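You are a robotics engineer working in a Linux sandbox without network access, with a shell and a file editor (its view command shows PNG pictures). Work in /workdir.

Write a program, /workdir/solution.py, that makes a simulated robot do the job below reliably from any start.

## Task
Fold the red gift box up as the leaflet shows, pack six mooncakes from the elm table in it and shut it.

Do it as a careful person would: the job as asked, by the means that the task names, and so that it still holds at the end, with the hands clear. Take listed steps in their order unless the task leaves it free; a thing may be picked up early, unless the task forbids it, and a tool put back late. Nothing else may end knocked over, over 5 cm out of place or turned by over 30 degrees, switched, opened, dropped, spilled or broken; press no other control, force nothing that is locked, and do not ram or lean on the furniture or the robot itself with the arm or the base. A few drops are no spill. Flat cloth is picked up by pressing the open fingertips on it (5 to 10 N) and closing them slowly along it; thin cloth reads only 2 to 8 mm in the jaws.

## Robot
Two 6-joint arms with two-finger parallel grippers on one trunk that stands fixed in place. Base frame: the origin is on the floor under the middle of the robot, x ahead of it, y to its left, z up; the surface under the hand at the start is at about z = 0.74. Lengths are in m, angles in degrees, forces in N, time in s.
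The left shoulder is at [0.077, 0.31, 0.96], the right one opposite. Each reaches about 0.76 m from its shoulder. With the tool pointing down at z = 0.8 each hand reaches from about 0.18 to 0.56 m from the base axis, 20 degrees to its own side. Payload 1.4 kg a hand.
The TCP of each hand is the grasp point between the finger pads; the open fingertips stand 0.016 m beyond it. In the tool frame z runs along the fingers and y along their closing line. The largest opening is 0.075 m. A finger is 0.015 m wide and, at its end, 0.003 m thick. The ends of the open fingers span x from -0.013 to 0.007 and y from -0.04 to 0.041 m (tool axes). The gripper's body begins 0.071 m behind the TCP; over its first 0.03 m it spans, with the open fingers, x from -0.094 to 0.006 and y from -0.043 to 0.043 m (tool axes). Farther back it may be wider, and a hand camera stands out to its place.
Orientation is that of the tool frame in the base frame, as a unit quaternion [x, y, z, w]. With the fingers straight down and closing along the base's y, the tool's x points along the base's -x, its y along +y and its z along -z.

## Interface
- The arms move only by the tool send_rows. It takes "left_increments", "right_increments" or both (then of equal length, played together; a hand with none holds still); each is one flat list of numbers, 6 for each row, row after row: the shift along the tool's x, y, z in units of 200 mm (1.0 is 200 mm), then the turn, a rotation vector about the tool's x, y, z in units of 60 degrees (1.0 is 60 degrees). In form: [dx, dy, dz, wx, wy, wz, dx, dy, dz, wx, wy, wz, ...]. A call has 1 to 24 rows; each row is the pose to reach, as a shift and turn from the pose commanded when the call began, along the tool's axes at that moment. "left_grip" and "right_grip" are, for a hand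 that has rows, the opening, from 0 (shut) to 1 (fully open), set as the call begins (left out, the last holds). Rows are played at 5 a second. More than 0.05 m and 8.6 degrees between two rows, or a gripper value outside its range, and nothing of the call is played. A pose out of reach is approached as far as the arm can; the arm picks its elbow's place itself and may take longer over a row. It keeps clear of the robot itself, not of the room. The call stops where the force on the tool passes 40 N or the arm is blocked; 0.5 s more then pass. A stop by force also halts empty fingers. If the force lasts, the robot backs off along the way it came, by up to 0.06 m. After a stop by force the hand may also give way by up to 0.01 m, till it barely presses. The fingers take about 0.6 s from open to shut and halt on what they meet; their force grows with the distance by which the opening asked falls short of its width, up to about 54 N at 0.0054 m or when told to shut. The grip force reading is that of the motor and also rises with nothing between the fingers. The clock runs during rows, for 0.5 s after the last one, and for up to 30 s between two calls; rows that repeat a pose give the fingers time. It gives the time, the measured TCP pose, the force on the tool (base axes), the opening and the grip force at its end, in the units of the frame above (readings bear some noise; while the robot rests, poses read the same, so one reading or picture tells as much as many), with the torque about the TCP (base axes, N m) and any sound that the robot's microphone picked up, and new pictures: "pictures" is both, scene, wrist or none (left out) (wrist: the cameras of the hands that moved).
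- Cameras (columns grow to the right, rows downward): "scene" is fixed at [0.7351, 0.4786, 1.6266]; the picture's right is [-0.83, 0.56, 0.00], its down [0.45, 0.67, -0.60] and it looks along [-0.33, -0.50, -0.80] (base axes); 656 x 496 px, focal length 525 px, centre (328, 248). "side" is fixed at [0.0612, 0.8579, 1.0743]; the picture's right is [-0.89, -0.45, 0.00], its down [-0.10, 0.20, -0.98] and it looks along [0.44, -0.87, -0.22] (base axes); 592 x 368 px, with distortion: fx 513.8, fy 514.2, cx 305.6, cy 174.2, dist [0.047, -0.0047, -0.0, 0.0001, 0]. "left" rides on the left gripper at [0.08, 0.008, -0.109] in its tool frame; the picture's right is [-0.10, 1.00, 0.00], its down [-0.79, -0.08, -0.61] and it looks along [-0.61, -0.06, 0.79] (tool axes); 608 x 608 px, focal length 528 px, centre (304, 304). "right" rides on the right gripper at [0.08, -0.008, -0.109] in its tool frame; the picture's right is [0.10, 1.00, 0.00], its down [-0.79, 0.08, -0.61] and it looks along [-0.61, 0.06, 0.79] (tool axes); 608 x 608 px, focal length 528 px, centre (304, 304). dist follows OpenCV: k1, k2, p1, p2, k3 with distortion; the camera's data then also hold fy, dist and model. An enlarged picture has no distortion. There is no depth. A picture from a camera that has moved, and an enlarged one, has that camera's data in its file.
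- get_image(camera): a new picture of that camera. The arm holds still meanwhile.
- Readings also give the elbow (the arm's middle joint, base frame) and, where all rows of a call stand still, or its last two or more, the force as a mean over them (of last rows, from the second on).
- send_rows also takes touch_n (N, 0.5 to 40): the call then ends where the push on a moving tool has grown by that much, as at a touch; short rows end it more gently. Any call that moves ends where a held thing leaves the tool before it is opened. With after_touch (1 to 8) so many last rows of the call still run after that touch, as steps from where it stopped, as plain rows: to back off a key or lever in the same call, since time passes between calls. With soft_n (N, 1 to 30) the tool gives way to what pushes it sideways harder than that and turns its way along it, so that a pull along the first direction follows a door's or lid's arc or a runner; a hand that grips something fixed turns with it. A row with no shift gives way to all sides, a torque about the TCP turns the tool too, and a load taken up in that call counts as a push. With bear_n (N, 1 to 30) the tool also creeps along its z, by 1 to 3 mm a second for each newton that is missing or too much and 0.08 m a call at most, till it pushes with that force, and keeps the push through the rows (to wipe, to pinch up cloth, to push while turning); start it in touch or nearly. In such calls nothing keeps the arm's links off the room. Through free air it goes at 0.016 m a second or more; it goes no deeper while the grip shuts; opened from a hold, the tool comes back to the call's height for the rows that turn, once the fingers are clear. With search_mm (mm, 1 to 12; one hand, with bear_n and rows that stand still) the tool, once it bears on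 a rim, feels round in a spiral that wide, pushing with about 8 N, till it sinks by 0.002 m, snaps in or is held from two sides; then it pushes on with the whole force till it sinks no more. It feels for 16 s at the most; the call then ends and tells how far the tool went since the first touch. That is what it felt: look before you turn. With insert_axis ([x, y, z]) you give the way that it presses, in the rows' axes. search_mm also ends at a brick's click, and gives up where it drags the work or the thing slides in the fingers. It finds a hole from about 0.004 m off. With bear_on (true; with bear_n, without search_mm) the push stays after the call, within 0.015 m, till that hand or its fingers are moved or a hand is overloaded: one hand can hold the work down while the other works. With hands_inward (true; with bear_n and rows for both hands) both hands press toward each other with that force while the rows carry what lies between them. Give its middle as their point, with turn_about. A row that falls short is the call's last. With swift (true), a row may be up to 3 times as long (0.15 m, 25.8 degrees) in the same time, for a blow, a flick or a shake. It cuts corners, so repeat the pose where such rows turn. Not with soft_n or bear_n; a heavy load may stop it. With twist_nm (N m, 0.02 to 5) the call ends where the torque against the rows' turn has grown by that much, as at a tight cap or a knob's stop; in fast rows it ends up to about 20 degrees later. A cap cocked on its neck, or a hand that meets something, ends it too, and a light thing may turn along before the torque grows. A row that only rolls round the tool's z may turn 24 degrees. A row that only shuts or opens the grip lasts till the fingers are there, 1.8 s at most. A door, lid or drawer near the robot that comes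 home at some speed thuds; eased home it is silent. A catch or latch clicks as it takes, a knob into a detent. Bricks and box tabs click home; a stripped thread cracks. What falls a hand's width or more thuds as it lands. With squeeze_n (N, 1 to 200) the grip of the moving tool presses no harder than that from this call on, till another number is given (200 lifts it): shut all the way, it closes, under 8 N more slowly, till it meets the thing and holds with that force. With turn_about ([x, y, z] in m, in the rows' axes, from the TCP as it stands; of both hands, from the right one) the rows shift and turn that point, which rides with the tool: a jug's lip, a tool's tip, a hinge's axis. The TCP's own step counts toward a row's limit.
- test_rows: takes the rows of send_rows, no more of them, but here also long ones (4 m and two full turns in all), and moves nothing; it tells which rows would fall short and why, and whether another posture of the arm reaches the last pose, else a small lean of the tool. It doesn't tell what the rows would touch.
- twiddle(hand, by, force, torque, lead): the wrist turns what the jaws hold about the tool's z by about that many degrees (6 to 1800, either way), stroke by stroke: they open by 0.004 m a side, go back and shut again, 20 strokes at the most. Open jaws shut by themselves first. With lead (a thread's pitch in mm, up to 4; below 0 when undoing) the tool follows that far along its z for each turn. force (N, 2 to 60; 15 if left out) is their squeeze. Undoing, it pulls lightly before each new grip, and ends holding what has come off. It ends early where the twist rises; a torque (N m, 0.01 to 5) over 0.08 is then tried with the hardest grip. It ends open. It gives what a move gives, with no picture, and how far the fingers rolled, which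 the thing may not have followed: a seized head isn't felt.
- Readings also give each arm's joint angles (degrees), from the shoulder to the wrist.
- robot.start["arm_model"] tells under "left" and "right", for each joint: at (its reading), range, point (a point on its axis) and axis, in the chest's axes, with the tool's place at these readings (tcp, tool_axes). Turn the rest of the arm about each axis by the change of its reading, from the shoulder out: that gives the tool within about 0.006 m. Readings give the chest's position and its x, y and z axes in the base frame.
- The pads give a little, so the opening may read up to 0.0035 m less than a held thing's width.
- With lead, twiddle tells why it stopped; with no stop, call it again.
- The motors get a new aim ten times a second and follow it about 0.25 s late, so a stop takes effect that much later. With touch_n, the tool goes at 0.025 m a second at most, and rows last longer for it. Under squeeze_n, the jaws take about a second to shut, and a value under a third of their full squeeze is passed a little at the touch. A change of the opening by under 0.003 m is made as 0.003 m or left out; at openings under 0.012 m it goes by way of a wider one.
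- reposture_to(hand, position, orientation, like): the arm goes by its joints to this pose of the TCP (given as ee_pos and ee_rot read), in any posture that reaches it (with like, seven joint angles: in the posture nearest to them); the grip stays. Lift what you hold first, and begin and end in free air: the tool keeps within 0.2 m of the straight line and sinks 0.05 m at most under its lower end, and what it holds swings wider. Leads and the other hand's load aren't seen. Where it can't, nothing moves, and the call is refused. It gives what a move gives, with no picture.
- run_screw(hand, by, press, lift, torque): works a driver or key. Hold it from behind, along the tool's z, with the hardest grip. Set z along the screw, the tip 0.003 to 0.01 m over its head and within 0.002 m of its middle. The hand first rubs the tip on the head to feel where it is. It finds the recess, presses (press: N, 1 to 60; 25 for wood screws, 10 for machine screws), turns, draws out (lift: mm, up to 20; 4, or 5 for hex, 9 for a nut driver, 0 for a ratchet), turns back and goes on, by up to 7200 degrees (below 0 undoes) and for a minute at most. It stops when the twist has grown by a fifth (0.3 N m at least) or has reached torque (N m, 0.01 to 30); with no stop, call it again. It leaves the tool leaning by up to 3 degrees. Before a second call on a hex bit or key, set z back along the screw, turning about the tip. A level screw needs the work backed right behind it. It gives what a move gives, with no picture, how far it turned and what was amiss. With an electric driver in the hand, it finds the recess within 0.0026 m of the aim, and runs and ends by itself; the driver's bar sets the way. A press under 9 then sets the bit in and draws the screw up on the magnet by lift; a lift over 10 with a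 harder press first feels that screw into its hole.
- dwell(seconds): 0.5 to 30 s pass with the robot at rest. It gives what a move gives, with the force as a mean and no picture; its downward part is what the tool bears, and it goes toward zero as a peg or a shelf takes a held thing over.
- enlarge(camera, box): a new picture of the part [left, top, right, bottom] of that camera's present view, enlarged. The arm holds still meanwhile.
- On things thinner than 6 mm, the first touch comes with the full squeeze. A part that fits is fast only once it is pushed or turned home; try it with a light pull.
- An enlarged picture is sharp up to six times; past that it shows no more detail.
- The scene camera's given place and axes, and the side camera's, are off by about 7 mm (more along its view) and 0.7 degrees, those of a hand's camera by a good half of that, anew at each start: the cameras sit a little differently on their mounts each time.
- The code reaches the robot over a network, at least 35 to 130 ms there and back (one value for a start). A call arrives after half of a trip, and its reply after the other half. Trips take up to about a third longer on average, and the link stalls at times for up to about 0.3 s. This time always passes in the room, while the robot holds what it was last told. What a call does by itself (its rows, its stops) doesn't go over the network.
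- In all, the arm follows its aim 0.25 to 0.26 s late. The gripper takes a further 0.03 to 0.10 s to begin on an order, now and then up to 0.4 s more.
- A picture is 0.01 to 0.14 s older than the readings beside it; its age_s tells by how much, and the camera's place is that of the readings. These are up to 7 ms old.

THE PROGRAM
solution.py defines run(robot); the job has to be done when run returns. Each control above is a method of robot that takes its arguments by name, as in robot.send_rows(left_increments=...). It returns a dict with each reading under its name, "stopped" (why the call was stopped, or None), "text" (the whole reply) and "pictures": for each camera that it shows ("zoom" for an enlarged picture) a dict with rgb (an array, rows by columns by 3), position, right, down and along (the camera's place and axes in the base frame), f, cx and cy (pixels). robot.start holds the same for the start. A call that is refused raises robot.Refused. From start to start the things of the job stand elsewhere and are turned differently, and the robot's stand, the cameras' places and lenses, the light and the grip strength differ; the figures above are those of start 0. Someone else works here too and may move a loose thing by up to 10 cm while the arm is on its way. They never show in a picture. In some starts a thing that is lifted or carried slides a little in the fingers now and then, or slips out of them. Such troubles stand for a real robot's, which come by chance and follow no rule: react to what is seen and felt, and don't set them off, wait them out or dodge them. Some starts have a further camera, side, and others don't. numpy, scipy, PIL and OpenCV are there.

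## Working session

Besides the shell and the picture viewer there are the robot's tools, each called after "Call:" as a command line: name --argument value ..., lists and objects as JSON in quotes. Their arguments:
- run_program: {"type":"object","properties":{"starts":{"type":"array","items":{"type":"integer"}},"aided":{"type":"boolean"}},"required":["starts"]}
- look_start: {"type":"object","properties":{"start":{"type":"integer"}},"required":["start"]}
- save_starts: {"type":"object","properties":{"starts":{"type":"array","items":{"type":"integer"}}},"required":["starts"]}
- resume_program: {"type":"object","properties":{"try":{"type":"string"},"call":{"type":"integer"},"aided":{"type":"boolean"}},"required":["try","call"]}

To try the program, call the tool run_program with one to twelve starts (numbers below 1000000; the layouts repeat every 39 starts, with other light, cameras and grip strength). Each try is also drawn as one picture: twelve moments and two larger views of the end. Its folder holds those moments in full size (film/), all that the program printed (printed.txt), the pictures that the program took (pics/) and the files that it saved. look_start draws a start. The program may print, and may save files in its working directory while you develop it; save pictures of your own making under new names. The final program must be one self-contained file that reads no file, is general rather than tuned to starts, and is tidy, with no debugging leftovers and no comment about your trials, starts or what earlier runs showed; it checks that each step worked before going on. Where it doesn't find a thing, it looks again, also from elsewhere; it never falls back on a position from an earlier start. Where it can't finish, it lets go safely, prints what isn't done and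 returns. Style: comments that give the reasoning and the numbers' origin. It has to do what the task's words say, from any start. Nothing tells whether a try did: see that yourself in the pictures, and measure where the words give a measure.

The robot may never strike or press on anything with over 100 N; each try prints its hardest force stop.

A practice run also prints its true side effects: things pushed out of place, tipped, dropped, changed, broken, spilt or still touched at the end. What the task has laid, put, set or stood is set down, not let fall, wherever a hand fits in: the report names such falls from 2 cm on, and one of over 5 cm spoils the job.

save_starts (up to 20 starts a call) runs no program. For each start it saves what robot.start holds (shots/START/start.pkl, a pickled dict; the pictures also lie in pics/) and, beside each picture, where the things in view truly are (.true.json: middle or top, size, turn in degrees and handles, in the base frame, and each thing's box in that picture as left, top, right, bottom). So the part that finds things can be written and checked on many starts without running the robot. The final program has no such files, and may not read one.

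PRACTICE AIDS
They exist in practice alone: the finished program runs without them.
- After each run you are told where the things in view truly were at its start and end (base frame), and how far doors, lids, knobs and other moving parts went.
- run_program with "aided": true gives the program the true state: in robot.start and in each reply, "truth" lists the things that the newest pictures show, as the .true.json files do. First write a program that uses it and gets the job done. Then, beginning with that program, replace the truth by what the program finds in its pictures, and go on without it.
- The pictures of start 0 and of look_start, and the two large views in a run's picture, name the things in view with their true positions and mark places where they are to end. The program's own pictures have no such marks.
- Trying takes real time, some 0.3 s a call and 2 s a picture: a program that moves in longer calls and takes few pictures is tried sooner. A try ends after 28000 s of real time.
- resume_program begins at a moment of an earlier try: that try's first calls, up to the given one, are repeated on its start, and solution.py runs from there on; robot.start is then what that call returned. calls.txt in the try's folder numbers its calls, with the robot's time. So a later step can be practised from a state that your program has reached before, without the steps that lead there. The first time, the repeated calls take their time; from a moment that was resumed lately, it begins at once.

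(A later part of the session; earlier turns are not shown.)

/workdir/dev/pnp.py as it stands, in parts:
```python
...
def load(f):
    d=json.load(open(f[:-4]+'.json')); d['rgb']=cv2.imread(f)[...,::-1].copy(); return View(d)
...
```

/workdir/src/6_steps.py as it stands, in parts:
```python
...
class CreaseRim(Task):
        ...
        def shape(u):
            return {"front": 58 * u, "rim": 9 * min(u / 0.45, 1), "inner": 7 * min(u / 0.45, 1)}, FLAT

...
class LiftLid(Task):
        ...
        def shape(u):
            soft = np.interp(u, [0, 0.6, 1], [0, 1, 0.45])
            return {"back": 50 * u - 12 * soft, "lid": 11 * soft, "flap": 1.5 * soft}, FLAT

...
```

View /workdir/view/a.png

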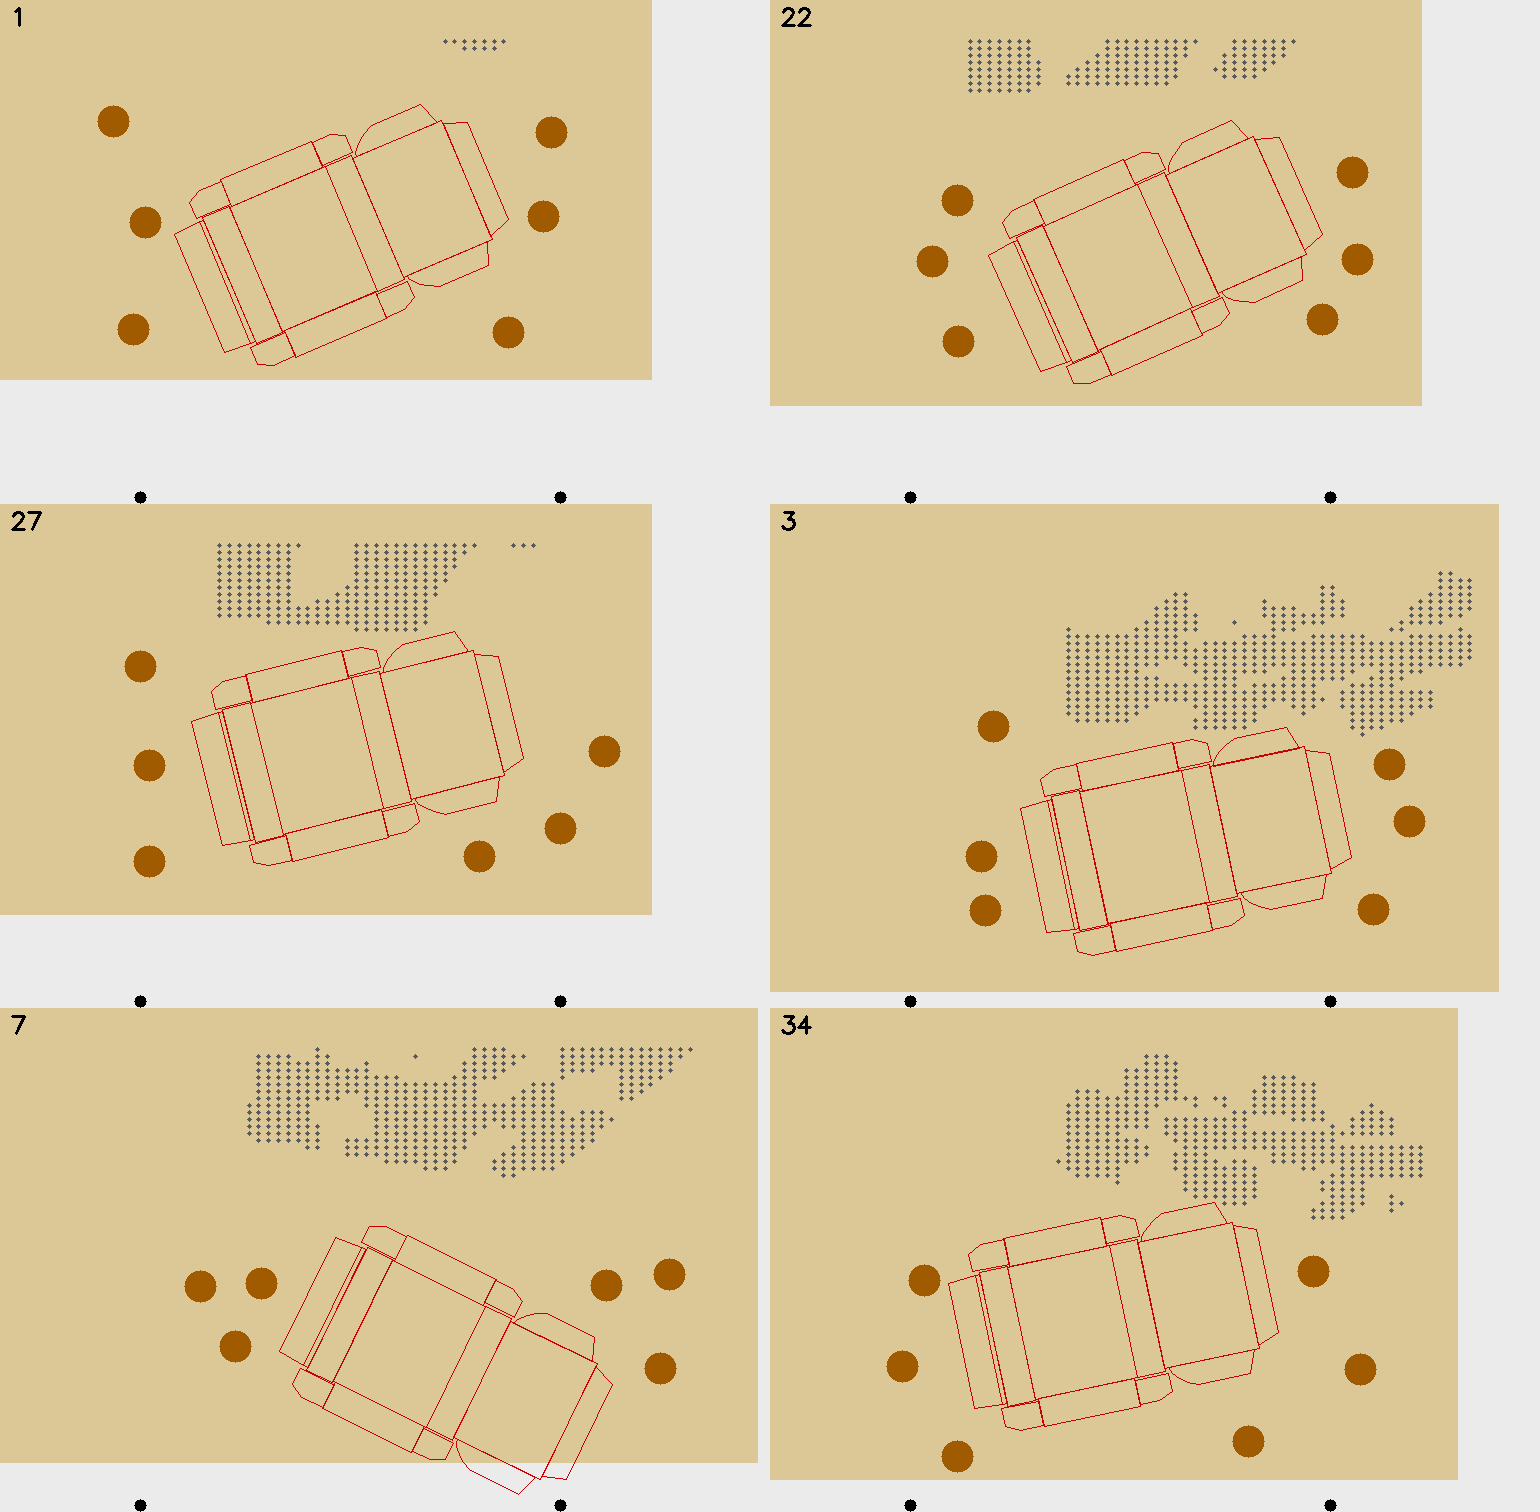

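```bash
cd /workdir; python3 - <<'E'
import json,glob
for n in (3,34,4,35,7):
    seen=set()
    for f in sorted(glob.glob(f'shots/{n}/pics/*.true.json')):
        for t in json.load(open(f))['things']:
            if t['name'] not in seen and 'cake' not in t['name'] and 'gift box ' not in t['name']+'' :
                seen.add(t['name']); print(n,{k:v for k,v in t.items() if k!='box'})
E
python3 -c "
import cv2,numpy as np
a=[cv2.imread(f'/workdir/shots/{n}/pics/000_scene.png') for n in (3,34)]
h=max(i.shape[0] for i in a); cv2.imwrite('/workdir/view/a.png',np.hstack([np.pad(i,((0,h-i.shape[0]),(0,0),(0,0))) for i in a]))"
```

```text
3 {'name': 'red gift box', 'centre': [0.36, -0.035, 0.741], 'size': [0.193, 0.148, 0.003], 'yaw': -168.0, 'tilt': 0, 'foot_top_z': [0.74, 0.743]}
34 {'name': 'red gift box', 'centre': [0.401, 0.068, 0.741], 'size': [0.193, 0.148, 0.003], 'yaw': -168.0, 'tilt': 0, 'foot_top_z': [0.74, 0.743]}
4 {'name': 'red gift box', 'centre': [0.331, -0.004, 0.741], 'size': [0.193, 0.148, 0.003], 'yaw': -150.0, 'tilt': 0, 'foot_top_z': [0.74, 0.743]}
35 {'name': 'red gift box', 'centre': [0.393, -0.033, 0.741], 'size': [0.193, 0.148, 0.003], 'yaw': 178.0, 'tilt': 0, 'foot_top_z': [0.74, 0.743]}
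7 {'name': 'red gift box', 'centre': [0.37, -0.085, 0.741], 'size': [0.193, 0.148, 0.003], 'yaw': 154.0, 'tilt': 0, 'foot_top_z': [0.74, 0.743]}
7 {'name': 'wide green plug', 'centre': [0.322, 0.459, 0.744], 'size': [0.009, 0.016, 0.046], 'yaw': -107.0, 'tilt': 90, 'foot_top_z': [0.74, 0.749]}
7 {'name': 'green lead', 'centre': [0.343, 0.345, 0.742], 'corners': [[0.364, 0.44, 0.744], [0.322, 0.438, 0.744], [0.325, 0.266, 0.742], [0.358, 0.264, 0.742]], 'top_z': 0.745}
7 {'name': 'small green plug', 'centre': [0.364, 0.457, 0.744], 'size': [0.008, 0.012, 0.039], 'yaw': 88.0, 'tilt': 90, 'foot_top_z': [0.74, 0.748]}
7 {'name': 'wide yellow plug', 'centre': [0.402, 0.459, 0.744], 'size': [0.009, 0.016, 0.046], 'yaw': -21.0, 'tilt': 90, 'foot_top_z': [0.74, 0.749]}
7 {'name': 'yellow lead', 'centre': [0.423, 0.345, 0.742], 'corners': [[0.444, 0.44, 0.744], [0.402, 0.438, 0.744], [0.406, 0.266, 0.742], [0.44, 0.269, 0.742]], 'top_z': 0.745}
7 {'name': 'small yellow plug', 'centre': [0.444, 0.457, 0.744], 'size': [0.008, 0.012, 0.039], 'yaw': 83.0, 'tilt': 90, 'foot_top_z': [0.74, 0.748]}
7 {'name': 'pocket torch', 'centre': [0.518, 0.464, 0.804], 'size': [0.044, 0.024, 0.112], 'yaw': -90.0, 'tilt': 0, 'foot_top_z': [0.748, 0.86]}
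```

View /workdir/view/a.png

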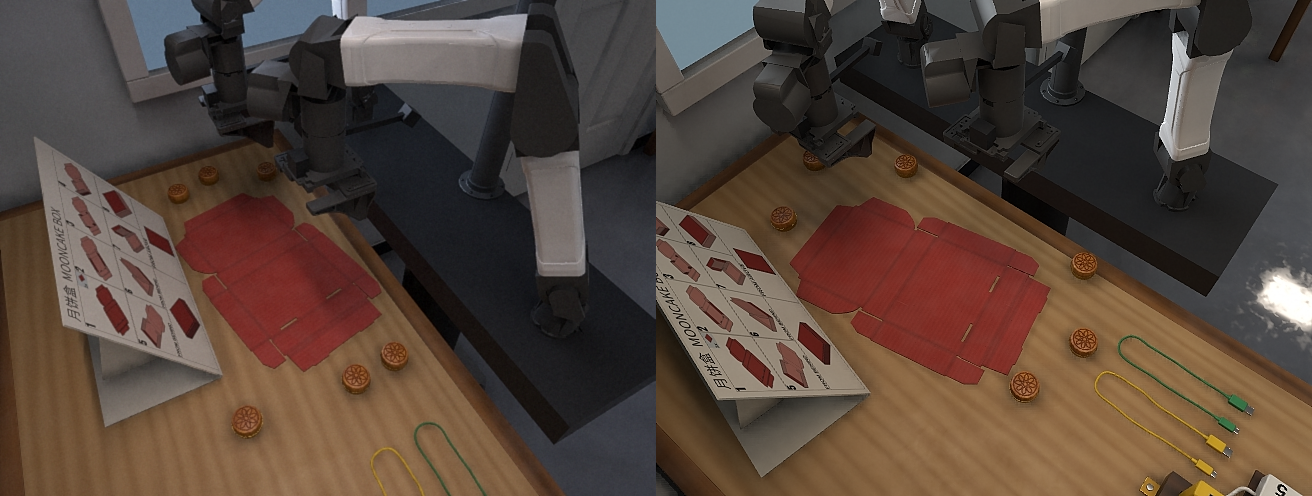

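```bash
cd /workdir; cat > /tmp/t4.py <<'E'
import glob,pickle,numpy as np,sys
for run in sorted(glob.glob('/workdir/runs/%s*'%sys.argv[1])):
    known=None; out=[]
    for f in sorted(glob.glob(run+'/rec/*')):
        d=pickle.load(open(f,'rb'))
        for v in d['views']:
            ck=np.array(v['truth']['cakes']).reshape(-1,3)
            if known is None: known=np.zeros((0,3))
            for c in ck:
                if not len(known) or np.linalg.norm(known-c,axis=1).min()>.012:
                    known=np.vstack([known,c]); out.append((v['call'],d['task'],c[:2].tolist()))
    print(run[-14:],len(out),out[6:14])
E
python3 /tmp/t4.py 09[23]; cat /tmp/t2.py | head -40
```

```text
uns/092_start0 18 [(413, 'cake 1', [0.472, 0.018]), (425, 'cake 2', [0.491, 0.07]), (438, 'cake 3', [0.416, 0.036]), (459, 'cake 4', [0.434, 0.086]), (472, 'cake 5', [0.358, 0.047]), (484, 'cake 6', [0.38, 0.103]), (495, 'Carry', [0.452, 0.025]), (495, 'Carry', [0.462, 0.079])]
ns/092_start12 6 []
ns/092_start18 11 [(192, 'CreaseRim', [0.372, -0.35]), (291, 'RollFront', [0.482, -0.345]), (291, 'RollFront', [0.367, -0.367]), (324, 'RollFront', [0.482, -0.357]), (324, 'RollFront', [0.365, -0.382])]
ns/092_start23 14 [(154, ('side', 1), [0.543, 0.224]), (199, 'CreaseRim', [0.428, -0.346]), (279, 'RollFront', [0.431, -0.382]), (279, 'RollFront', [0.33, -0.352]), (345, 'RollFront', [0.434, -0.409]), (345, 'RollFront', [0.325, -0.376]), (378, 'RollFront', [0.436, -0.424]), (378, 'RollFront', [0.323, -0.392])]
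ns/092_start30 7 [(458, ('side', 1), [0.519, -0.231])]
ns/092_start32 7 [(455, 'LiftLid', [0.342, -0.324])]
ns/092_start35 8 [(295, 'RollFront', [0.426, -0.398]), (328, 'RollFront', [0.426, -0.411])]
uns/092_start7 6 []
ns/093_start12 6 []
ns/093_start18 8 [(211, 'CreaseRim', [0.476, -0.35]), (211, 'CreaseRim', [0.379, -0.36])]
ns/093_start20 8 [(235, 'CreaseRim', [0.484, -0.327]), (235, 'CreaseRim', [0.365, -0.293])]
ns/093_start23 7 [(204, 'CreaseRim', [0.425, -0.352])]
ns/093_start30 13 [(54, 'RaiseSides', [0.55, 0.183]), (67, ('side', 1), [0.559, 0.203]), (94, ('side', -1), [0.556, -0.253]), (443, 'cake 1', [0.474, 0.02]), (456, 'cake 2', [0.467, 0.159]), (456, 'cake 2', [0.492, 0.092]), (456, 'cake 2', [0.464, 0.302])]
ns/093_start32 8 [(105, ('side', -1), [0.489, -0.32]), (220, 'CreaseRim', [0.405, -0.326])]
ns/093_start35 6 []
uns/093_start7 6 []
exec(open('/workdir/dev/pack.py').read().replace("if __name__=='__main__':\n  for","if False:\n  for"))
def parts(c,side,keys,cakes):
    b=Batch(keys,c.belief.folds); box=c.belief.box; q,cmd=c.joints(side,b,box); h=c.hands[side]; w=np.arange(len(keys))
    if not np.isfinite(q).all(): return None
    cen=c.centres(side,q,b.width); aim_=body_centres(h.chain,cmd,b.width)
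    sp=((np.minimum(q-h.chain.range[:,0],h.chain.range[:,1]-q)-[3,3,12,3,8,3])/[12,12,25,12,12,12])
    return dict(spare=sp.min(0),carton=b.from_carton(apply(inverse(box),cen),w).min(),trunk=((from_trunk(aim_[:,:-4])-RADII[:-4]-.006)/.02).min(),cam=((length(aim_[:,len(HAND)-1,None]-aim_[:,-3:]).min(1)-.08)/.03).min(),cakes=((from_cakes(cen,cakes)-RADII)/(NEED+.002)).min(),room=c.room.margin(cen).min())
for n,xy in ((34,(.23,-.18)),(34,(.21,.23)),(12,(.75,-.2)),(8,(.74,-.26))):
    c=prepack(n); cake=min(c.room.loose,key=lambda k:length(k[:2]-xy)); p=Pick(c,cake); side=SIDES[int(xy[1]<0)]; print(cake,side)
    res=[]
    for tilt in (0,8,18,30,40,47,53,58):
      for az in range(0,360,15):
        r=parts(c,side,p.keys(tilt,az),p.obstacles(c.belief.box))
        if r: res.append((min(np.min(v) for v in r.values()),tilt,az,r))
    for s,t,a,r in sorted(res,key=lambda x:-x[0])[:3]: print('  %.2f'%s,t,a,{k:np.round(v,1).tolist() for k,v in r.items()})
print(c.hands['left'].chain.range)
```

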